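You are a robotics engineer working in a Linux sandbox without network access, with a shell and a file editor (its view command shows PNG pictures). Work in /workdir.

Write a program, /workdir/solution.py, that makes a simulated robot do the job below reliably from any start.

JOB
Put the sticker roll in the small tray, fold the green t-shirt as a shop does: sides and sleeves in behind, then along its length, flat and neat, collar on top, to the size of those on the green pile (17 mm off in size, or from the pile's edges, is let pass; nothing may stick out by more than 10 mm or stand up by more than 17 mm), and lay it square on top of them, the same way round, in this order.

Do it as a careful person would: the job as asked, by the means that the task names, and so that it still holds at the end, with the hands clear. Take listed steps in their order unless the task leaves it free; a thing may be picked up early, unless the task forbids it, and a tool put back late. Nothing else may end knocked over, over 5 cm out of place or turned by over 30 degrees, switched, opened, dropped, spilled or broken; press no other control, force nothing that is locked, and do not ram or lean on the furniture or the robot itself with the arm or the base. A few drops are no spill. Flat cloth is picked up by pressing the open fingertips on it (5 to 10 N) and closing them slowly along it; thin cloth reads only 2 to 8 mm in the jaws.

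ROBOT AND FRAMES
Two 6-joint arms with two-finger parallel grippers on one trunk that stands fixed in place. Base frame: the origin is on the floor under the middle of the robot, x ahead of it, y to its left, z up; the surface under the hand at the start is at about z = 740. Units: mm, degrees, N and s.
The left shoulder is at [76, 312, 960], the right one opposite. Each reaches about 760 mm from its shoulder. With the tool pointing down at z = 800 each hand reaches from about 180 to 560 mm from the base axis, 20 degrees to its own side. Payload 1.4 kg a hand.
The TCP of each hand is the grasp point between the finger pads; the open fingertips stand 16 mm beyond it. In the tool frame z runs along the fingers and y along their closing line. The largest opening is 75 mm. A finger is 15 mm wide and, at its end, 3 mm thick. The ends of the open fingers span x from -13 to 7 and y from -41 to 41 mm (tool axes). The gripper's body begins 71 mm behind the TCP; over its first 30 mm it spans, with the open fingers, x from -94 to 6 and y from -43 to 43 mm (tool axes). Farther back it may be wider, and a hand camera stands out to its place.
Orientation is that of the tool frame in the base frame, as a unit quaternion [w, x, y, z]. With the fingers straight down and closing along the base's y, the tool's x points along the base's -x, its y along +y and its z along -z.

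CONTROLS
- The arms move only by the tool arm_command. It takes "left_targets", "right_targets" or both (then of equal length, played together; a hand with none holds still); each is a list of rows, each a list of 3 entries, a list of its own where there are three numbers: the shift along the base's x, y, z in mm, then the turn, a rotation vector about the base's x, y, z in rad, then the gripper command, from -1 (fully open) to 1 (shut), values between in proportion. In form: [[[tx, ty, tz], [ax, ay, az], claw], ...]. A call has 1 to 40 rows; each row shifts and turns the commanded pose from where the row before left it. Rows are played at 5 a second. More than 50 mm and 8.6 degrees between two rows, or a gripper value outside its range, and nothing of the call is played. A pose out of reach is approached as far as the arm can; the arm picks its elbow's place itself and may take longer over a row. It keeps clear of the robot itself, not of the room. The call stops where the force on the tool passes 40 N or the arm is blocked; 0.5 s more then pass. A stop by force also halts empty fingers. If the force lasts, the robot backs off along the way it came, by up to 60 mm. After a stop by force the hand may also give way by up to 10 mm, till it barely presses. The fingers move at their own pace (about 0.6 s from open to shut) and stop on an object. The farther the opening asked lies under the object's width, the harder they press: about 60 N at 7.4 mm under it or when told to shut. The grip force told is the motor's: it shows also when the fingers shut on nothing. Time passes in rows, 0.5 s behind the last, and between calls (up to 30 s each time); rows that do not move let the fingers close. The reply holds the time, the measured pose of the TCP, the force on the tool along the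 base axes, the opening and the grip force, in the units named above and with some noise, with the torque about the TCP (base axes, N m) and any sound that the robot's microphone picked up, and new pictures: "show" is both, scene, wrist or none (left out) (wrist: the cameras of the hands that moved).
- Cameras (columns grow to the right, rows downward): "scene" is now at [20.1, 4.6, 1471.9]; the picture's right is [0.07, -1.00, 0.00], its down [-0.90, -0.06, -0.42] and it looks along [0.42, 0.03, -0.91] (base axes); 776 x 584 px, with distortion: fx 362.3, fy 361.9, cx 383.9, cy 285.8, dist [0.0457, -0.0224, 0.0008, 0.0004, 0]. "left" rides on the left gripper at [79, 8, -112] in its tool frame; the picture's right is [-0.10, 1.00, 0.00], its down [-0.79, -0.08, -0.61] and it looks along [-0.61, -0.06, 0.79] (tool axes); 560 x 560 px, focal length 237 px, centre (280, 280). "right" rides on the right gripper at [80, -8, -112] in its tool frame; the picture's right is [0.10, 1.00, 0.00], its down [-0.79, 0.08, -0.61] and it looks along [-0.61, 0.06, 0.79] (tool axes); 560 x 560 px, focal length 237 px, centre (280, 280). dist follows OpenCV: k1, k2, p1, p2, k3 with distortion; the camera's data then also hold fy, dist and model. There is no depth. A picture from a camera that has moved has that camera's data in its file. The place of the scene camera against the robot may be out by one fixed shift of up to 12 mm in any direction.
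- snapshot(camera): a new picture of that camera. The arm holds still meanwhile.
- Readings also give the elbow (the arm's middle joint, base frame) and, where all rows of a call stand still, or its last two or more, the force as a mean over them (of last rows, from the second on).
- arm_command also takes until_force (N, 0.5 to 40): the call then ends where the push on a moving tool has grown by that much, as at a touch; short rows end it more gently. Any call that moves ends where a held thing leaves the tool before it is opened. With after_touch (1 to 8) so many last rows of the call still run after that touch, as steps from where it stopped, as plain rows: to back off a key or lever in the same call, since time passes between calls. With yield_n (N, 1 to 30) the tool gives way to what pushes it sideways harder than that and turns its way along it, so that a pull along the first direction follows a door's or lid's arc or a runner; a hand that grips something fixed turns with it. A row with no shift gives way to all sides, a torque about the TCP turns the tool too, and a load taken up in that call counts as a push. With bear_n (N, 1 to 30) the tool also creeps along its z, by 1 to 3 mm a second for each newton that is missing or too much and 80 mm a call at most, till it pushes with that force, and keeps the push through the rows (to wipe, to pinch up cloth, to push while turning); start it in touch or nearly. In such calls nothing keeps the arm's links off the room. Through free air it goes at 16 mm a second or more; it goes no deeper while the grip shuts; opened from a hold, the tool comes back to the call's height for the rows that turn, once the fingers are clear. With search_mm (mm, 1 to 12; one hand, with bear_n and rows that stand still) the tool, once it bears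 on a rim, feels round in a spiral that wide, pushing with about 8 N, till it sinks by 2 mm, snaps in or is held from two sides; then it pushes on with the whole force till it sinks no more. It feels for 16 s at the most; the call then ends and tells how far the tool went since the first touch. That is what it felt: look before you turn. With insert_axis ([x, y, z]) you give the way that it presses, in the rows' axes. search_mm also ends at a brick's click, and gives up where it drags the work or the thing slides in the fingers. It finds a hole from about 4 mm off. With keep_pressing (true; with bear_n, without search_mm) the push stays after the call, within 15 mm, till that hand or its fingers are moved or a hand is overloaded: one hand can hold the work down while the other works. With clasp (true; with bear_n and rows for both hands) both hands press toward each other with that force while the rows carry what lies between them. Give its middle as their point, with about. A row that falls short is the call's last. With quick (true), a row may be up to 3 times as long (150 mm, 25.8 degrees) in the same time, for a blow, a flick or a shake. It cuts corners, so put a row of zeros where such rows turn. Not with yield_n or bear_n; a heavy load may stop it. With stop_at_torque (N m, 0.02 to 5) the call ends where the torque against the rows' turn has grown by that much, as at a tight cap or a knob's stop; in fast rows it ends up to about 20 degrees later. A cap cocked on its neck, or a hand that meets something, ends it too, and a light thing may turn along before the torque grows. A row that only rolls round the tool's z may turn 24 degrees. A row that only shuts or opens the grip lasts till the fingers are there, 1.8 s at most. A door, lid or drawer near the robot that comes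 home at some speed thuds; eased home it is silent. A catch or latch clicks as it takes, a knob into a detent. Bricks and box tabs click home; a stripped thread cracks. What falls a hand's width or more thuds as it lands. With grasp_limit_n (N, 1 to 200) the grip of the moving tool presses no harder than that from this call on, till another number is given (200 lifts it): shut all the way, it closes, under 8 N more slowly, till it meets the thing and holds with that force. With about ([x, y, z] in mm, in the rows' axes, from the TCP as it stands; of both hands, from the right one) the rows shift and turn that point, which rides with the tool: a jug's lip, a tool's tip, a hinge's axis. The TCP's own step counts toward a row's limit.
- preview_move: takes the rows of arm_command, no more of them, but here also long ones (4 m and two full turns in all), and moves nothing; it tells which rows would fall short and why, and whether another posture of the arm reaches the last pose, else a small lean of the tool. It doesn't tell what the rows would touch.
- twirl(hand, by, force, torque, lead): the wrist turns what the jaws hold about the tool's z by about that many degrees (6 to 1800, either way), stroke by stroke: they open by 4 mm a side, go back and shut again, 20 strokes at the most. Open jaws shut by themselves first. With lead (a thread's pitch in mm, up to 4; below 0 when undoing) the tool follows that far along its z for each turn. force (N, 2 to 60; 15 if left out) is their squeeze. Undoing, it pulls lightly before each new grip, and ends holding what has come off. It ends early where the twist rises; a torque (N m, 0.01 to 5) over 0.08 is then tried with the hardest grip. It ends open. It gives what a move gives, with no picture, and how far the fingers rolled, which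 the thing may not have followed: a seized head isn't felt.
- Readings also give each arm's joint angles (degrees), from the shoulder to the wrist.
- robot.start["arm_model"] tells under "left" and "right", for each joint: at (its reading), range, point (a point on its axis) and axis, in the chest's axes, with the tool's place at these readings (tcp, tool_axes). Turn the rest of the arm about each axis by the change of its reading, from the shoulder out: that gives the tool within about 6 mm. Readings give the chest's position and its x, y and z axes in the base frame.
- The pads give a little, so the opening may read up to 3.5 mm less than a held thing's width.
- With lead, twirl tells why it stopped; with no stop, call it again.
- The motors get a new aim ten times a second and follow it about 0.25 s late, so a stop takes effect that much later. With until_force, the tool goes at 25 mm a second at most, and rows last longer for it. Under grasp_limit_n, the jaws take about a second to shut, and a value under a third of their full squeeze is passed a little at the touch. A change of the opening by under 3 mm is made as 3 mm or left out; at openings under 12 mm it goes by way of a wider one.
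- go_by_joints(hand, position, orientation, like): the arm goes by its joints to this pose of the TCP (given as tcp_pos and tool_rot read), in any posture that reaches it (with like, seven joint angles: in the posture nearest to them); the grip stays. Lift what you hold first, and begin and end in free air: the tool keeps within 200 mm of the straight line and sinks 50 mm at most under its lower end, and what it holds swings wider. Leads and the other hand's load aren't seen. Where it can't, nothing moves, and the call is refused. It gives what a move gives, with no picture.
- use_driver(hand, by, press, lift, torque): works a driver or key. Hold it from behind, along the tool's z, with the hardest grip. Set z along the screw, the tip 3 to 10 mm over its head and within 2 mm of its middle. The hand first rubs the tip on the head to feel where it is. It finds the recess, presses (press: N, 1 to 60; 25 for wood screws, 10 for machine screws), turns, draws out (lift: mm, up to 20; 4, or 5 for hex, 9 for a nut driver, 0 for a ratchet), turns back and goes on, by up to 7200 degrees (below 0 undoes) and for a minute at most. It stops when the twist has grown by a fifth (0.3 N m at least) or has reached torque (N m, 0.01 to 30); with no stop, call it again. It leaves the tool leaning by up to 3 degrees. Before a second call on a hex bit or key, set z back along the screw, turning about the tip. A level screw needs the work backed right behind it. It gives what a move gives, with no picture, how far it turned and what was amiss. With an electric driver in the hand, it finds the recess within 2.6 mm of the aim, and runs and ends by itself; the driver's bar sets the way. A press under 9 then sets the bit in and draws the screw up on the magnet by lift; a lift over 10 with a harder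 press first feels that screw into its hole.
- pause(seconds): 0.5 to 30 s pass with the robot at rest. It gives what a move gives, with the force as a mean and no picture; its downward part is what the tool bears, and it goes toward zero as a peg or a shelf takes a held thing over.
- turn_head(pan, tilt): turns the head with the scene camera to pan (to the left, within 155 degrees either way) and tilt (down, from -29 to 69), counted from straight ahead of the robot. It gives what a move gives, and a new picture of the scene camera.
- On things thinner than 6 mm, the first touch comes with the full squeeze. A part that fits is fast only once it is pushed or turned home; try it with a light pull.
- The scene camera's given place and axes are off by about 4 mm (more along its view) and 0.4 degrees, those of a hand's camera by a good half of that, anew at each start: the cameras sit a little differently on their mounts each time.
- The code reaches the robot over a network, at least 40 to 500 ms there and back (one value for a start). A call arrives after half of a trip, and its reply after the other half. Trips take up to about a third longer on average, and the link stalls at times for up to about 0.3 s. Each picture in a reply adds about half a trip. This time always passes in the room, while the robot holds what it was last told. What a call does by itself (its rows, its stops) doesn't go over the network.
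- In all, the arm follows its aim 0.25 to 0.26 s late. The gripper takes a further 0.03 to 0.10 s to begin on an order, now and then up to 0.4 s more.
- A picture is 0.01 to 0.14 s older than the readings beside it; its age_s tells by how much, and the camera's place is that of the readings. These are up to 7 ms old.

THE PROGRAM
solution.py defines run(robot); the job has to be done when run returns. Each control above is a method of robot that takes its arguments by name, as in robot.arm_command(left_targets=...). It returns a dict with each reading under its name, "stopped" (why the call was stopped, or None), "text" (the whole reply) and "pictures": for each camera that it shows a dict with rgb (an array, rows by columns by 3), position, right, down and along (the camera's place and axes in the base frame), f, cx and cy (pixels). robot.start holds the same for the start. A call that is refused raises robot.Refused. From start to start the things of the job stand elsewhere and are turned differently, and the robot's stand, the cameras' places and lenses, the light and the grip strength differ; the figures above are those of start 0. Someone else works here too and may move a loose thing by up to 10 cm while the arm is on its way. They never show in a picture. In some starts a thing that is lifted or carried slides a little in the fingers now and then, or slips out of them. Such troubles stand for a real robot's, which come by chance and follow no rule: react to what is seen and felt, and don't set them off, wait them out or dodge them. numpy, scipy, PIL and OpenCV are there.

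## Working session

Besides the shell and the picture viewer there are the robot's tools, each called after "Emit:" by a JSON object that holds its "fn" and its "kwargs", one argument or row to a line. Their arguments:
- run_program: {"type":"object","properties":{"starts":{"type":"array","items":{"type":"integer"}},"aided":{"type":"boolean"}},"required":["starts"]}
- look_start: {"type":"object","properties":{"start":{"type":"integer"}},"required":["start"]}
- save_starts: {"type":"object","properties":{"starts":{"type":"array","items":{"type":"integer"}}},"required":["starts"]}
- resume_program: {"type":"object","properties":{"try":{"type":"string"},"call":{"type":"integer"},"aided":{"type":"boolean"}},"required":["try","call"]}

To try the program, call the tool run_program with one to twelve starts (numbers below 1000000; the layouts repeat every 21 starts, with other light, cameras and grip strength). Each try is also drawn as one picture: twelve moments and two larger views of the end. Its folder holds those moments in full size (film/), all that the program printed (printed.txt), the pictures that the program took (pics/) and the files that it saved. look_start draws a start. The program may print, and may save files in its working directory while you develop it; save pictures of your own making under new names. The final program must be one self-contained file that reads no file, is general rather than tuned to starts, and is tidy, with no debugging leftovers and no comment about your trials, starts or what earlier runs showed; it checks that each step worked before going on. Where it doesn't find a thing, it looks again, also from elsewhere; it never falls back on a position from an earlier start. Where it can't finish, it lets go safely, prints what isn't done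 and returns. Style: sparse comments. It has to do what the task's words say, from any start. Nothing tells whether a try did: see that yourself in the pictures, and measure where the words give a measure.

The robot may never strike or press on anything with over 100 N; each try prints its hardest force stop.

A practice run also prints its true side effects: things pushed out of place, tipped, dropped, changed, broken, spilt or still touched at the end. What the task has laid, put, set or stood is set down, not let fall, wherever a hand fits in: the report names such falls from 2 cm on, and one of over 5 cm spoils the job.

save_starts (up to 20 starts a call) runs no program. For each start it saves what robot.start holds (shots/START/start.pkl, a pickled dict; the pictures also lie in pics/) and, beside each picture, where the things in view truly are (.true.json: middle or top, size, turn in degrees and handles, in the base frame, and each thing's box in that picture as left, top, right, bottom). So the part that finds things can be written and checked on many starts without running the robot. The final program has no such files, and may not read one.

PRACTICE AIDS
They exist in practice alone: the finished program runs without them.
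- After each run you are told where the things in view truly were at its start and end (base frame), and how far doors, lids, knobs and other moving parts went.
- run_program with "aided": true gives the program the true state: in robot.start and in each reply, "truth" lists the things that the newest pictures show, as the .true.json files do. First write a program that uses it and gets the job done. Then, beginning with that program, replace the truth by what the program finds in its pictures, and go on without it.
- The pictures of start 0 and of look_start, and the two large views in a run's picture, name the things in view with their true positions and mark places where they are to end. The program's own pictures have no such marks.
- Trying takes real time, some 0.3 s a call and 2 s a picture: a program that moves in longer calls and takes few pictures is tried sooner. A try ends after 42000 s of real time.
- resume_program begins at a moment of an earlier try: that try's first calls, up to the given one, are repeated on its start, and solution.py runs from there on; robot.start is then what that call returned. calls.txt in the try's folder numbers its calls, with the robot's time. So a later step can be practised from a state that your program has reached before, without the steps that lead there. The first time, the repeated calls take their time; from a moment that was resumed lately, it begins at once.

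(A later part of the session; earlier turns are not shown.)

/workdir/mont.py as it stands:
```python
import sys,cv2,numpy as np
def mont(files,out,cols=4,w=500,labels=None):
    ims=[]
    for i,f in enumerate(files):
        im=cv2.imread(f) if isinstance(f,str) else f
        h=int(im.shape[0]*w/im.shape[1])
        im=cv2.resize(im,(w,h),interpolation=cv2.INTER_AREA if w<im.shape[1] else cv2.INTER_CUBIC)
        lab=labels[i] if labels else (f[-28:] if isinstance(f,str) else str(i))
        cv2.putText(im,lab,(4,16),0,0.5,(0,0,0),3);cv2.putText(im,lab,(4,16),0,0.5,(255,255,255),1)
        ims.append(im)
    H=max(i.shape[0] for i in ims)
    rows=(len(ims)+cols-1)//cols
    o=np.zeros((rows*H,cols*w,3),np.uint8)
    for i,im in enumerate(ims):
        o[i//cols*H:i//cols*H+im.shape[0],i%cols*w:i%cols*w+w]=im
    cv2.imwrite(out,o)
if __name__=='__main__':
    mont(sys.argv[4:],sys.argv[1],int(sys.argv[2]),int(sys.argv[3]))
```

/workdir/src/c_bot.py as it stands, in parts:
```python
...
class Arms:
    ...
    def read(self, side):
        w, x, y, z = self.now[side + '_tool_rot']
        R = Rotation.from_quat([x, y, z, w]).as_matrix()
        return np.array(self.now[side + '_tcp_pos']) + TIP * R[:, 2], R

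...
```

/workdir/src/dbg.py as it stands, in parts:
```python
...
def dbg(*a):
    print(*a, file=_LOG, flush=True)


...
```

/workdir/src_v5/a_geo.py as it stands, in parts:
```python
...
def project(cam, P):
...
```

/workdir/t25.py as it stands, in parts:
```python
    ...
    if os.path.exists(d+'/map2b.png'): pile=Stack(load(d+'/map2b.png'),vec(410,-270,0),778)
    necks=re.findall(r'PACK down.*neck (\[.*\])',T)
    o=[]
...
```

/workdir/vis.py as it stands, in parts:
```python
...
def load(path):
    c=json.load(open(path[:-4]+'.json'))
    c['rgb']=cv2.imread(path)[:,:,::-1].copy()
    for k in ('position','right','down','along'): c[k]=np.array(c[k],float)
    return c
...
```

Emit:
{"fn": "run_program", "kwargs": {
  "starts": [0,3,4,7,8,10,13,14,15,16,17,18],
  "aided": true
}}

```text
start 0: the program ran to its end; ended at 223 s after 123 calls; force stops 0; side effects: none; picture: runs/025_start0/film.png
truly, at the start (base frame, mm): sticker roll middle [529.0, 326.0, 754.0], turned 89.0 degrees; green t-shirt middle [449.0, 51.0, 742.0], its own corners (two of the hem, then the upper outer ends) [[615.0, 283.0, 742.0], [282.0, 283.0, 742.0], [196.0, -63.0, 743.0], [701.0, -63.0, 743.0]], the middle of its top edge [448.0, -151.0, 742.0], 100% lying open; folded green t-shirt middle [395.0, -293.0, 771.0], turned -88.0 degrees; folded green t-shirt middle [396.0, -287.0, 750.0], turned -91.0 degrees; small tray middle [611.0, -279.0, 751.0], turned 167.0 degrees
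truly, at the end (base frame, mm): sticker roll middle [529.0, 326.0, 754.0], turned 89.0 degrees; prize dish top [611.0, -279.0, 744.0], turned 167.0 degrees; green t-shirt middle [389.0, -271.0, 794.0], its own corners (two of the hem, then the upper outer ends) [[468.0, -209.0, 786.0], [489.0, -289.0, 786.0], [462.0, -246.0, 787.0], [458.0, -308.0, 805.0]], the middle of its top edge [496.0, -272.0, 783.0], 29% lying open; folded green t-shirt middle [394.0, -279.0, 771.0], turned -85.0 degrees; folded green t-shirt middle [395.0, -271.0, 750.0], turned -86.0 degrees; small tray middle [611.0, -279.0, 751.0], turned 167.0 degrees

start 3: the program ran to its end; ended at 141 s after 104 calls; force stops 0; side effects: none; picture: runs/025_start3/film.png
truly, at the start (base frame, mm): sticker roll middle [402.0, 421.0, 754.0], turned 55.0 degrees; prize dish top [621.0, -303.0, 744.0], turned 170.0 degrees; green t-shirt middle [415.0, 85.0, 742.0], its own corners (two of the hem, then the upper outer ends) [[553.0, 335.0, 742.0], [222.0, 295.0, 742.0], [178.0, -59.0, 743.0], [679.0, 1.0, 743.0]], the middle of its top edge [439.0, -116.0, 742.0], 100% lying open; folded green t-shirt middle [406.0, -259.0, 771.0], turned -86.0 degrees; folded green t-shirt middle [405.0, -256.0, 750.0], turned -89.0 degrees; small tray middle [621.0, -303.0, 751.0], turned 170.0 degrees
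truly, at the end (base frame, mm): sticker roll middle [402.0, 421.0, 754.0], turned 55.0 degrees; prize dish top [621.0, -303.0, 744.0], turned 170.0 degrees; green t-shirt middle [398.0, -247.0, 793.0], its own corners (two of the hem, then the upper outer ends) [[476.0, -194.0, 790.0], [492.0, -267.0, 789.0], [481.0, -233.0, 789.0], [477.0, -254.0, 794.0]], the middle of its top edge [508.0, -252.0, 783.0], 30% lying open; folded green t-shirt middle [405.0, -257.0, 771.0], turned -87.0 degrees; folded green t-shirt middle [403.0, -255.0, 750.0], turned -89.0 degrees; small tray middle [621.0, -303.0, 751.0], turned 170.0 degrees

start 4: the program ran to its end; ended at 140 s after 108 calls; force stops 0; side effects: none; picture: runs/025_start4/film.png
truly, at the start (base frame, mm): sticker roll middle [425.0, 365.0, 754.0], turned 29.0 degrees; prize dish top [601.0, -327.0, 744.0], turned 173.0 degrees; green t-shirt middle [439.0, 47.0, 742.0], its own corners (two of the hem, then the upper outer ends) [[610.0, 276.0, 742.0], [277.0, 282.0, 742.0], [185.0, -63.0, 743.0], [690.0, -72.0, 743.0]], the middle of its top edge [436.0, -156.0, 742.0], 100% lying open; folded green t-shirt middle [386.0, -316.0, 771.0], turned -77.0 degrees; folded green t-shirt middle [384.0, -309.0, 750.0], turned -80.0 degrees; small tray middle [601.0, -327.0, 751.0], turned 173.0 degrees
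truly, at the end (base frame, mm): sticker roll middle [425.0, 365.0, 754.0], turned 29.0 degrees; prize dish top [601.0, -327.0, 744.0], turned 173.0 degrees; green t-shirt middle [374.0, -315.0, 795.0], its own corners (two of the hem, then the upper outer ends) [[447.0, -275.0, 784.0], [449.0, -327.0, 786.0], [437.0, -258.0, 795.0], [448.0, -342.0, 797.0]], the middle of its top edge [489.0, -315.0, 783.0], 28% lying open; folded green t-shirt middle [384.0, -315.0, 771.0], turned -78.0 degrees; folded green t-shirt middle [384.0, -307.0, 750.0], turned -80.0 degrees; small tray middle [601.0, -327.0, 751.0], turned 173.0 degrees

start 7: the program ran to its end; ended at 161 s after 112 calls; force stops 0; side effects: none; picture: runs/025_start7/film.png
truly, at the start (base frame, mm): sticker roll middle [441.0, 458.0, 754.0], turned 69.0 degrees; prize dish top [636.0, -193.0, 744.0], turned -175.0 degrees; green t-shirt middle [416.0, 119.0, 742.0], its own corners (two of the hem, then the upper outer ends) [[547.0, 372.0, 742.0], [217.0, 324.0, 742.0], [183.0, -31.0, 743.0], [682.0, 42.0, 743.0]], the middle of its top edge [445.0, -82.0, 742.0], 100% lying open; folded green t-shirt middle [423.0, -240.0, 771.0], turned -70.0 degrees; folded green t-shirt middle [421.0, -232.0, 750.0], turned -72.0 degrees; small tray middle [636.0, -193.0, 751.0], turned -175.0 degrees
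truly, at the end (base frame, mm): sticker roll middle [441.0, 458.0, 754.0], turned 69.0 degrees; prize dish top [636.0, -193.0, 744.0], turned -175.0 degrees; green t-shirt middle [408.0, -237.0, 793.0], its own corners (two of the hem, then the upper outer ends) [[465.0, -161.0, 787.0], [510.0, -226.0, 787.0], [446.0, -192.0, 793.0], [476.0, -275.0, 801.0]], the middle of its top edge [519.0, -213.0, 784.0], 29% lying open; folded green t-shirt middle [420.0, -239.0, 771.0], turned -71.0 degrees; folded green t-shirt middle [418.0, -230.0, 750.0], turned -74.0 degrees; small tray middle [636.0, -193.0, 751.0], turned -175.0 degrees

start 8: the program ran to its end; ended at 163 s after 125 calls; force stops 0; side effects: none; picture: runs/025_start8/film.png
truly, at the start (base frame, mm): sticker roll middle [394.0, 363.0, 754.0], turned -121.0 degrees; prize dish top [657.0, -303.0, 744.0], turned -180.0 degrees; green t-shirt middle [455.0, 59.0, 742.0], its own corners (two of the hem, then the upper outer ends) [[603.0, 303.0, 742.0], [271.0, 277.0, 742.0], [212.0, -75.0, 743.0], [715.0, -36.0, 743.0]], the middle of its top edge [470.0, -143.0, 742.0], 100% lying open; folded green t-shirt middle [450.0, -291.0, 771.0], turned -91.0 degrees; folded green t-shirt middle [448.0, -290.0, 750.0], turned -94.0 degrees; small tray middle [657.0, -303.0, 751.0], turned -180.0 degrees
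truly, at the end (base frame, mm): sticker roll middle [394.0, 363.0, 754.0], turned -121.0 degrees; prize dish top [657.0, -303.0, 744.0], turned -180.0 degrees; green t-shirt middle [440.0, -255.0, 794.0], its own corners (two of the hem, then the upper outer ends) [[541.0, -223.0, 786.0], [536.0, -300.0, 786.0], [484.0, -206.0, 798.0], [488.0, -311.0, 803.0]], the middle of its top edge [552.0, -247.0, 783.0], 27% lying open; folded green t-shirt middle [448.0, -256.0, 771.0], turned -88.0 degrees; folded green t-shirt middle [448.0, -253.0, 750.0], turned -90.0 degrees; small tray middle [657.0, -303.0, 751.0], turned -180.0 degrees

start 10: the program ran to its end; ended at 159 s after 119 calls; force stops 0; side effects: none; picture: runs/025_start10/film.png
truly, at the start (base frame, mm): sticker roll middle [374.0, 333.0, 754.0], turned -78.0 degrees; prize dish top [632.0, -282.0, 744.0], turned -170.0 degrees; green t-shirt middle [417.0, 49.0, 742.0], its own corners (two of the hem, then the upper outer ends) [[546.0, 304.0, 742.0], [217.0, 252.0, 742.0], [186.0, -104.0, 743.0], [685.0, -25.0, 743.0]], the middle of its top edge [449.0, -151.0, 742.0], 100% lying open; folded green t-shirt middle [428.0, -297.0, 771.0], turned -84.0 degrees; folded green t-shirt middle [426.0, -295.0, 750.0], turned -87.0 degrees; small tray middle [632.0, -282.0, 751.0], turned -170.0 degrees
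truly, at the end (base frame, mm): sticker roll middle [374.0, 333.0, 754.0], turned -78.0 degrees; prize dish top [632.0, -282.0, 744.0], turned -170.0 degrees; green t-shirt middle [413.0, -274.0, 795.0], its own corners (two of the hem, then the upper outer ends) [[474.0, -218.0, 793.0], [496.0, -296.0, 787.0], [476.0, -231.0, 790.0], [478.0, -290.0, 804.0]], the middle of its top edge [521.0, -252.0, 783.0], 29% lying open; folded green t-shirt middle [421.0, -270.0, 771.0], turned -83.0 degrees; folded green t-shirt middle [423.0, -266.0, 750.0], turned -83.0 degrees; small tray middle [632.0, -282.0, 751.0], turned -170.0 degrees

start 13: the program ran to its end; ended at 186 s after 117 calls; force stops 0; side effects: prize pile was pushed out of place; picture: runs/025_start13/film.png
truly, at the start (base frame, mm): sticker roll middle [349.0, 299.0, 754.0], turned -109.0 degrees; green t-shirt middle [421.0, 31.0, 742.0], its own corners (two of the hem, then the upper outer ends) [[559.0, 281.0, 742.0], [228.0, 241.0, 742.0], [184.0, -113.0, 743.0], [686.0, -53.0, 743.0]], the middle of its top edge [446.0, -171.0, 742.0], 100% lying open; folded green t-shirt middle [437.0, -323.0, 771.0], turned -86.0 degrees; folded green t-shirt middle [435.0, -319.0, 750.0], turned -89.0 degrees; small tray middle [639.0, -322.0, 751.0], turned -177.0 degrees
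truly, at the end (base frame, mm): sticker roll middle [349.0, 299.0, 754.0], turned -109.0 degrees; prize dish top [639.0, -322.0, 744.0], turned -177.0 degrees; green t-shirt middle [423.0, -266.0, 794.0], its own corners (two of the hem, then the upper outer ends) [[515.0, -211.0, 784.0], [511.0, -298.0, 786.0], [490.0, -220.0, 792.0], [475.0, -316.0, 803.0]], the middle of its top edge [536.0, -257.0, 783.0], 28% lying open; folded green t-shirt middle [432.0, -268.0, 771.0], turned -83.0 degrees; folded green t-shirt middle [433.0, -264.0, 750.0], turned -85.0 degrees; small tray middle [639.0, -322.0, 751.0], turned -177.0 degrees

start 14: the program ran to its end; ended at 188 s after 124 calls; force stops 0; side effects: prize pile was pushed out of place; picture: runs/025_start14/film.png
truly, at the start (base frame, mm): sticker roll middle [501.0, 201.0, 754.0], turned -74.0 degrees; green t-shirt middle [487.0, -137.0, 742.0], its own corners (two of the hem, then the upper outer ends) [[661.0, 90.0, 742.0], [328.0, 100.0, 742.0], [232.0, -244.0, 743.0], [736.0, -259.0, 743.0]], the middle of its top edge [481.0, -339.0, 742.0], 100% lying open; folded green t-shirt middle [446.0, -491.0, 771.0], turned -96.0 degrees; folded green t-shirt middle [445.0, -489.0, 750.0], turned -99.0 degrees
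truly, at the end (base frame, mm): sticker roll middle [501.0, 201.0, 754.0], turned -74.0 degrees; prize dish top [650.0, -519.0, 744.0], turned 174.0 degrees; green t-shirt middle [429.0, -295.0, 795.0], its own corners (two of the hem, then the upper outer ends) [[518.0, -225.0, 783.0], [530.0, -334.0, 786.0], [501.0, -255.0, 797.0], [465.0, -348.0, 804.0]], the middle of its top edge [536.0, -300.0, 783.0], 28% lying open; folded green t-shirt middle [435.0, -299.0, 771.0], turned -92.0 degrees; folded green t-shirt middle [437.0, -296.0, 750.0], turned -93.0 degrees; small tray middle [650.0, -519.0, 751.0], turned 174.0 degrees

start 15: the program ran to its end; ended at 168 s after 118 calls; force stops 0; side effects: none; picture: runs/025_start15/film.png
truly, at the start (base frame, mm): sticker roll middle [477.0, 339.0, 754.0], turned 177.0 degrees; prize dish top [601.0, -375.0, 744.0], turned 168.0 degrees; green t-shirt middle [447.0, 44.0, 742.0], its own corners (two of the hem, then the upper outer ends) [[618.0, 272.0, 742.0], [285.0, 279.0, 742.0], [192.0, -66.0, 743.0], [697.0, -76.0, 743.0]], the middle of its top edge [443.0, -159.0, 742.0], 100% lying open; folded green t-shirt middle [394.0, -313.0, 771.0], turned -96.0 degrees; folded green t-shirt middle [392.0, -311.0, 750.0], turned -98.0 degrees
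truly, at the end (base frame, mm): sticker roll middle [477.0, 339.0, 754.0], turned 177.0 degrees; prize dish top [601.0, -375.0, 744.0], turned 168.0 degrees; green t-shirt middle [384.0, -278.0, 795.0], its own corners (two of the hem, then the upper outer ends) [[465.0, -255.0, 790.0], [479.0, -310.0, 786.0], [439.0, -217.0, 796.0], [430.0, -341.0, 798.0]], the middle of its top edge [494.0, -286.0, 794.0], 24% lying open; folded green t-shirt middle [394.0, -274.0, 771.0], turned -94.0 degrees; folded green t-shirt middle [395.0, -271.0, 750.0], turned -95.0 degrees; small tray middle [601.0, -375.0, 751.0], turned 168.0 degrees

start 16: the program ran to its end; ended at 197 s after 123 calls; force stops 0; side effects: none; picture: runs/025_start16/film.png
truly, at the start (base frame, mm): sticker roll middle [454.0, 321.0, 754.0], turned 3.0 degrees; prize dish top [642.0, -269.0, 744.0], turned -175.0 degrees; green t-shirt middle [419.0, 39.0, 742.0], its own corners (two of the hem, then the upper outer ends) [[548.0, 294.0, 742.0], [219.0, 243.0, 742.0], [186.0, -112.0, 743.0], [685.0, -36.0, 743.0]], the middle of its top edge [449.0, -161.0, 742.0], 100% lying open; folded green t-shirt middle [430.0, -314.0, 771.0], turned -75.0 degrees; folded green t-shirt middle [429.0, -305.0, 750.0], turned -78.0 degrees; small tray middle [642.0, -269.0, 751.0], turned -175.0 degrees
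truly, at the end (base frame, mm): sticker roll middle [454.0, 321.0, 754.0], turned 3.0 degrees; prize dish top [642.0, -269.0, 744.0], turned -175.0 degrees; green t-shirt middle [418.0, -293.0, 794.0], its own corners (two of the hem, then the upper outer ends) [[481.0, -210.0, 786.0], [515.0, -286.0, 791.0], [463.0, -237.0, 793.0], [497.0, -302.0, 801.0]], the middle of its top edge [528.0, -283.0, 784.0], 28% lying open; folded green t-shirt middle [424.0, -298.0, 771.0], turned -74.0 degrees; folded green t-shirt middle [424.0, -291.0, 750.0], turned -75.0 degrees; small tray middle [642.0, -269.0, 751.0], turned -175.0 degrees

start 17: the program ran to its end; ended at 170 s after 117 calls; force stops 0; side effects: none; picture: runs/025_start17/film.png
truly, at the start (base frame, mm): sticker roll middle [498.0, 348.0, 754.0], turned -116.0 degrees; prize dish top [597.0, -317.0, 744.0], turned 174.0 degrees; green t-shirt middle [438.0, 66.0, 742.0], its own corners (two of the hem, then the upper outer ends) [[613.0, 291.0, 742.0], [280.0, 304.0, 742.0], [181.0, -39.0, 743.0], [685.0, -59.0, 743.0]], the middle of its top edge [430.0, -137.0, 742.0], 100% lying open; folded green t-shirt middle [383.0, -299.0, 771.0], turned -109.0 degrees; folded green t-shirt middle [382.0, -298.0, 750.0], turned -112.0 degrees; small tray middle [597.0, -317.0, 751.0], turned 174.0 degrees
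truly, at the end (base frame, mm): sticker roll middle [498.0, 348.0, 754.0], turned -116.0 degrees; prize dish top [597.0, -317.0, 744.0], turned 174.0 degrees; green t-shirt middle [384.0, -275.0, 795.0], its own corners (two of the hem, then the upper outer ends) [[481.0, -266.0, 788.0], [467.0, -335.0, 787.0], [457.0, -247.0, 800.0], [416.0, -343.0, 802.0]], the middle of its top edge [488.0, -295.0, 783.0], 27% lying open; folded green t-shirt middle [391.0, -277.0, 771.0], turned -107.0 degrees; folded green t-shirt middle [389.0, -281.0, 750.0], turned -107.0 degrees; small tray middle [597.0, -317.0, 751.0], turned 174.0 degrees

start 18: the program ran to its end; ended at 161 s after 125 calls; force stops 0; side effects: none; picture: runs/025_start18/film.png
truly, at the start (base frame, mm): sticker roll middle [405.0, 351.0, 754.0], turned -90.0 degrees; prize dish top [640.0, -318.0, 744.0], turned -174.0 degrees; green t-shirt middle [412.0, 42.0, 742.0], its own corners (two of the hem, then the upper outer ends) [[540.0, 297.0, 742.0], [211.0, 245.0, 742.0], [181.0, -111.0, 743.0], [679.0, -32.0, 743.0]], the middle of its top edge [444.0, -158.0, 742.0], 100% lying open; folded green t-shirt middle [433.0, -318.0, 771.0], turned -79.0 degrees; folded green t-shirt middle [433.0, -311.0, 750.0], turned -81.0 degrees
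truly, at the end (base frame, mm): sticker roll middle [405.0, 351.0, 754.0], turned -90.0 degrees; prize dish top [640.0, -318.0, 744.0], turned -174.0 degrees; green t-shirt middle [412.0, -279.0, 794.0], its own corners (two of the hem, then the upper outer ends) [[501.0, -210.0, 787.0], [495.0, -292.0, 785.0], [470.0, -227.0, 796.0], [470.0, -308.0, 805.0]], the middle of its top edge [519.0, -258.0, 783.0], 28% lying open; folded green t-shirt middle [420.0, -277.0, 771.0], turned -79.0 degrees; folded green t-shirt middle [421.0, -271.0, 750.0], turned -79.0 degrees; small tray middle [640.0, -318.0, 751.0], turned -174.0 degrees
```

```bash
cd /workdir && python3 sum.py 025 | sed 's/lack0 prev0 short0//' | cut -c1-200; python3 hang.py 025 | sed 's/\[(.*//'; cat > pk.py <<'E'
# pk.py NNN name [z]: top views in the pile's frame
import sys,glob,re,os,ast
from vis import *
from mont import mont
ims=[];lab=[]
for d in sorted(glob.glob('runs/%s_*'%sys.argv[1]),key=lambda d:int(re.findall(r'\d+',d)[-1])):
  for name in sys.argv[2].split(','):
    f=d+'/'+name+'.png'
    if not os.path.exists(f): continue
    if 'G' not in globals():
        G={}; exec(open('src/a_geo.py').read()+open('src/b_see.py').read()+'\ndef dbg(*a): pass',G)
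    T=open(d+'/log.txt').read(); m=re.findall(r'FRAME (.*)',T)
    if m: x,y,h=map(float,m[-1].split()); mid=np.array([x,y,0]); u=G['way'](h); v=G['way'](h+90)
    else:
        g=d+'/map2b.png' if os.path.exists(d+'/map2b.png') else d+'/map2.png'
        p=G['Stack'](load(g),np.array([420,-330]),778); mid,u,v=p.middle*[1,1,0],p.u,p.v
    c=load(f); k=1.25; S,Tt=np.meshgrid(np.arange(150,-150,-1/k),np.arange(140,-140,-1/k),indexing='ij')
    uv=project(c,mid+S[...,None]*u+Tt[...,None]*v+[0,0,float(sys.argv[3]) if len(sys.argv)>3 else 797]).astype(np.float32)
    im=cv2.remap(c['rgb'],uv[...,0],uv[...,1],cv2.INTER_CUBIC)[:,:,::-1].copy()
    for a in (-114.5,114.5):
        for b in (-94.5,94.5): cv2.drawMarker(im,(int((140-b)*k),int((150-a)*k)),(255,255,255),cv2.MARKER_CROSS,12,1)
    ims.append(im);lab.append(d.split('start')[1]+' '+name)
mont(ims,'pics/m3.png',6,265,lab)
E
python3 pk.py 025 map3,above
```

```text
0 shoulder 172 hem 158 skew 0 
   a 3.8/3.0 w[245,250,253] sp-36 len441 own[117,-70,13,170] top765 b 3.4/3.4 w[172,168,165,165,170] sp1 len434 own[21,-25,60,-71] top765 
   c 6.8/4.6 d 7.6/7.2 LAY 7 -16 LAY 7 -8 
   END top 817 [[-101,-72],[-109,91],[86,-109],[93,103]] own [[80,63],[94,-18],[71,27],[61,-34]] neck [102,-2] centre [-4,8]  
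3 shoulder 180 hem 158 skew 2.5 
   a 3.7/2.8 w[236,235,243] sp-39 len441 own[114,-54,2,155] top770 b 3.1/3.7 w[160,160,166,172,190] sp0 len430 own[14,-15,51,-44] top762 
   c 5.3/5.3 d 7.1/6.8 LAY 2 -3 
   END top 815 [[-96,-84],[-109,94],[81,-115],[86,118]] own [[74,59],[86,-15],[77,20],[72,-1]] neck [103,0] centre [-6,10]  
4 shoulder 172 hem 168 skew 5 
   a 3.9/3.1 w[247,242,243] sp-41 len442 own[119,-60,-6,165] top767 b 3.5/3.5 w[160,156,159,160,164] sp-10 len432 own[11,-7,53,-53] top765 
   c 6.2/7.0 d 6.6/7.0 LAY 12 0 
   END top 816 [[-126,-63],[-105,85],[84,-109],[105,86]] own [[70,26],[61,-25],[64,45],[57,-40]] neck [103,-22] centre [-10,2]  
7 shoulder 180 hem 168 skew 0 
   a 3.7/4.2 w[246,250,250] sp-38 len442 own[129,-66,-2,164] top764 b 3.2/3.7 w[165,165,167,167,173] sp-4 len434 own[19,-24,55,-54] top762 
   c 5.8/6.0 d 6.6/7.0 LAY 6 -23 LAY 7 -7 
   END top 812 [[-105,-77],[-120,82],[89,-105],[95,92]] own [[68,59],[89,-17],[40,36],[41,-52]] neck [102,-8] centre [-11,6]  
8 shoulder 172 hem 158 skew 2.5 
   a 4.5/4.2 w[245,248,250] sp-37 len446 own[122,-60,16,153] top769 b 2.8/3.5 w[167,170,170,166,174] sp3 len439 own[10,-27,63,-58] top765 
   c 6.6/6.6 d 7.0/7.3 LAY 2 10 LAY 7 2 
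   END top 813 [[-101,-88],[-104,84],[94,-92],[93,94]] own [[94,30],[86,-47],[38,49],[38,-56]] neck [104,5] centre [-8,1]  
10 shoulder 180 hem 158 skew 5 
   a 4.1/4.1 w[244,241,249] sp-35 len444 own[115,-67,9,143] top768 b 3.0/3.8 w[158,163,167,173,183] sp-1 len434 own[14,-25,54,-57] top764 
   c 6.2/6.5 d 7.0/7.0 LAY 12 6 
   END top 816 [[-98,-97],[-112,79],[92,-107],[91,102]] own [[59,45],[71,-35],[59,32],[54,-27]] neck [101,6] centre [-8,-3]  
13 shoulder 172 hem 168 skew 0 
   a 3.2/3.5 w[246,250,252] sp-36 len442 own[116,-81,6,145] top769 b 3.7/3.7 w[168,168,165,163,170] sp6 len433 own[22,-25,61,-71] top763 
   c 5.1/6.2 d 6.9/7.1 LAY 15 -1 
   END top 814 [[-117,-71],[-100,93],[92,-101],[97,96]] own [[89,46],[75,-39],[63,41],[37,-53]] neck [105,-2] centre [-9,3]  
14 shoulder 180 hem 168 skew 2.5 
   a 3.8/3.3 w[250,246,249] sp-40 len446 own[120,-58,8,162] top768 b 2.5/3.4 b 4.0 w[186,165,164,166,180] sp3 len434 own[41,-28,68,-54] top765 
   c 6.5/4.6 d 7.0/6.8 LAY 7 7 
   END top 816 [[-99,-80],[-105,82],[96,-96],[85,94]] own [[80,77],[96,-32],[64,46],[32,-48]] neck [101,3] centre [-6,4]  
15 shoulder 172 hem 158 skew 5 
   a 4.3/4.0 w[251,252,254] sp-38 len442 own[129,-58,10,163] top763 b 4.0/4.0 w[163,156,153,152,164] sp5 len439 own[13,-23,82,-50] top764 
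   c 5.8/7.2 d 6.8/7.2 LAY 11 -5 
   END top 822 [[-99,-88],[-116,61],[97,-78],[99,71]] own [[70,24],[87,-30],[41,60],[41,-64]] neck [101,-5] centre [-10,-5]  lack0 prev1 short0
16 shoulder 180 hem 158 skew 0 
   a 4.3/3.2 w[244,240,243] sp-42 len439 own[116,-51,4,162] top765 b 3.6/3.6 w[164,162,162,163,169] sp-7 len431 own[15,-12,58,-51] top766 
   c 6.8/6.5 d 7.6/6.8 LAY 3 -28 LAY 7 -8 
   END top 818 [[-99,-74],[-105,83],[93,-101],[93,101]] own [[79,69],[91,-14],[54,48],[69,-24]] neck [104,-14] centre [-4,6]  
17 shoulder 172 hem 168 skew 2.5 
   a 4.0/3.1 w[244,251,251] sp-36 len446 own[124,-72,25,188] top771 b 3.0/3.1 w[169,169,162,157,162] sp2 len437 own[37,-25,77,-52] top766 
   c 5.2/5.2 d 6.8/6.9 LAY 15 -2 
   END top 815 [[-107,-75],[-114,72],[96,-88],[91,97]] own [[83,37],[90,-33],[54,48],[43,-56]] neck [98,11] centre [-7,0]  
18 shoulder 180 hem 168 skew 5 
   a 4.1/3.8 w[242,246,250] sp-38 len446 own[120,-58,8,174] top763 b 4.3/3.8 w[174,170,169,170,177] sp-4 len439 own[24,-15,61,-59] top764 
   c 6.5/5.1 d 7.0/6.8 LAY 15 -8 LAY 5 2 
   END top 814 [[-111,-85],[-100,88],[87,-107],[90,98]] own [[92,50],[71,-29],[59,40],[43,-40]] neck [101,0] centre [-8,0]  
 0 sep [-2, 102, -2] top 55 hem [-30, 35, -146] [-17, -28, -155] dhem 5 open 17 neck [20, -23, -161] dneck -19 
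 3 sep [2, 106, 2] top 51 hem [-17, 53, -142] [-14, -23, -149] dhem 15 open 46 neck [32, -13, -162] dneck -14 
 4 sep [9, 96, 1] top 56 hem [-30, 32, -144] [-27, -22, -140] dhem 3 open 36 neck [12, -7, -172] dneck 6 
 7 sep [5, 100, 1] top 57 hem [-27, 48, -138] [-16, -21, -148] dhem 16 open 26 neck [28, -15, -160] dneck -15 
 8 sep [7, 101, 6] top 55 hem [-15, 42, -152] [-13, -30, -152] dhem 14 open 34 neck [22, 18, -158] dneck 14 
10 sep [5, 104, -2] top 53 hem [-29, 37, -154] [-15, -36, -140] dhem 5 open 34 neck [8, -4, -171] dneck -2 
13 sep [-2, 97, -2] top 52 hem [-13, 31, -161] [9, -44, -141] dhem -4 open 28 neck [21, -16, -171] dneck -17 
14 sep [3, 104, -3] top 53 hem [-28, 87, -138] [-12, -23, -156] dhem 25 open 41 neck [12, -1, -162] dneck -11 
15 sep [6, 83, 5] top 53 hem [-37, 27, -150] [-50, -31, -150] dhem 3 open 22 neck [24, -1, -152] dneck -14 
16 sep [1, 94, -1] top 58 hem [-16, 43, -146] [-16, -34, -148] dhem 2 open 50 neck [49, -34, -150] dneck -26 
17 sep [8, 94, 5] top 52 hem [-20, 47, -160] [-14, -31, -162] dhem 1 open 16 neck [14, 6, -168] dneck -6 
18 sep [12, 107, -3] top 52 hem [-11, 41, -168] [-19, -30, -148] dhem 0 open 31 neck [27, -4, -168] dneck -6 
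```

View /workdir/pics/m3.png

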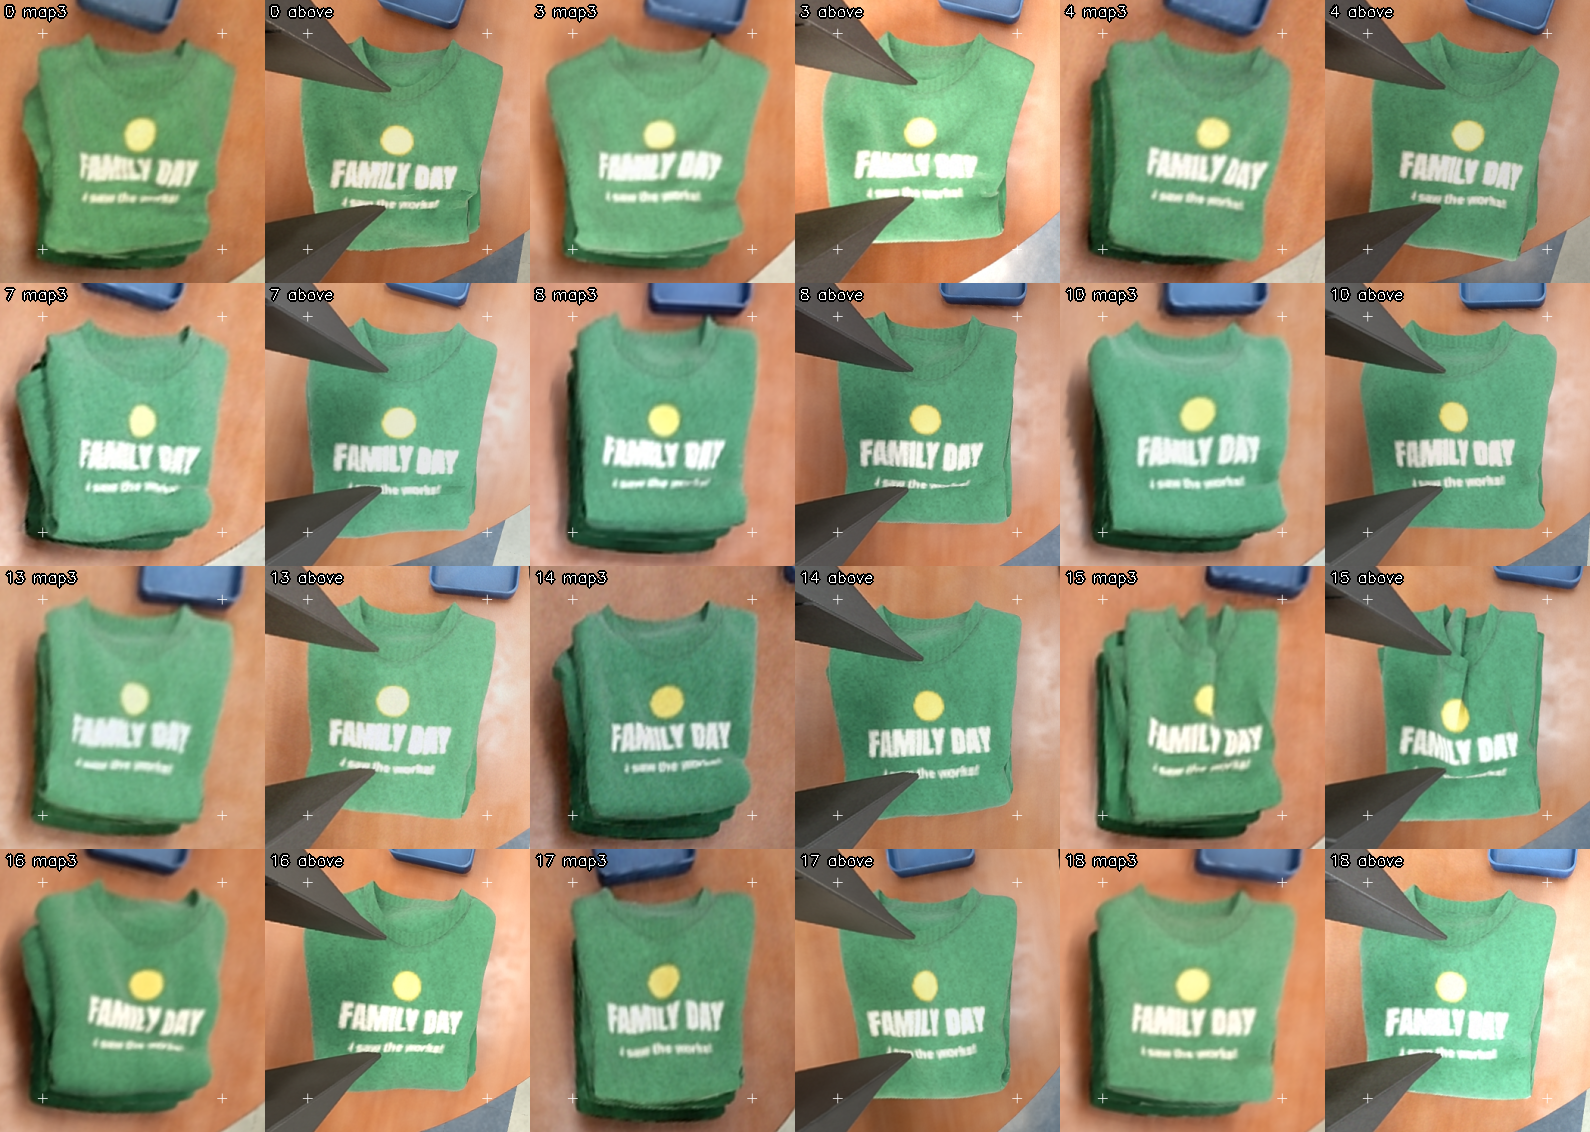

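```bash
cd /workdir && for k in 4 13 7 18 8 16; do echo == $k; grep -E "PACK (down|back)|LAY|END top|PUSH" runs/025_start$k/log.txt | sed -E 's/, /,/g; s/\.0\b//g; s/own.*neck/neck/' | cut -c1-130; done; python3 mont.py pics/b.png 4 390 $(for k in 4 0 8 3; do echo runs/025_start$k/d_down0_{left,right}.png; done); python3 pk.py 025 d_down0_scene
```

```text
== 4
PACK dneck [112,-21]
LAY 12 0
PACK back top 844 [[-108,-65],[-85,85],[80,-115],[101,81]] neck [100,-27]
END top 816 [[-126,-63],[-105,85],[84,-109],[105,86]] neck [103,-22] centre [-10,2] size None
== 13
PUSH [-25.  49.   0.] [-3. 53.  0.] 9.274657488831505
PACK dneck [123,-9]
LAY 15 -1
PACK back top 840 [[-94,-73],[-82,89],[94,-110],[103,86]] neck [109,-12]
END top 814 [[-117,-71],[-100,93],[92,-101],[97,96]] neck [105,-2] centre [-9,3] size None
== 7
PACK dneck [102,-21]
LAY 6 -23
PACK dneck [104,-5]
LAY 7 -7
PACK back top 840 [[-101,-64],[-106,91],[83,-102],[90,95]] neck [97,-5]
END top 812 [[-105,-77],[-120,82],[89,-105],[95,92]] neck [102,-8] centre [-11,6] size None
== 18
PUSH [-19.  41.   0.] [-10.  38.   0.] 12.726312831004169
PACK dneck [116,-6]
LAY 15 -8
PACK dneck [107,2]
LAY 5 2
PACK back top 837 [[-103,-75],[-84,92],[87,-105],[92,98]] neck [103,1]
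END top 814 [[-111,-85],[-100,88],[87,-107],[90,98]] neck [101,0] centre [-8,0] size None
== 8
PUSH [-17.  36.   0.] [-2. 35.  0.] 2.6901692938665906
PACK dneck [108,9]
LAY 2 10
PACK dneck [114,2]
LAY 7 2
PACK back top 838 [[-85,-86],[-79,86],[96,-94],[97,91]] neck [108,3]
END top 813 [[-101,-88],[-104,84],[94,-92],[93,94]] neck [104,5] centre [-8,1] size None
== 16
PUSH [-9. 18.  0.] [-5. 15.  0.] 17.631987278362118
PACK dneck [107,-45]
LAY 3 -28
PACK dneck [110,-20]
LAY 7 -8
PACK back top 844 [[-88,-70],[-88,79],[90,-110],[94,93]] neck [104,-23]
END top 818 [[-99,-74],[-105,83],[93,-101],[93,101]] neck [104,-14] centre [-4,6] size None
```

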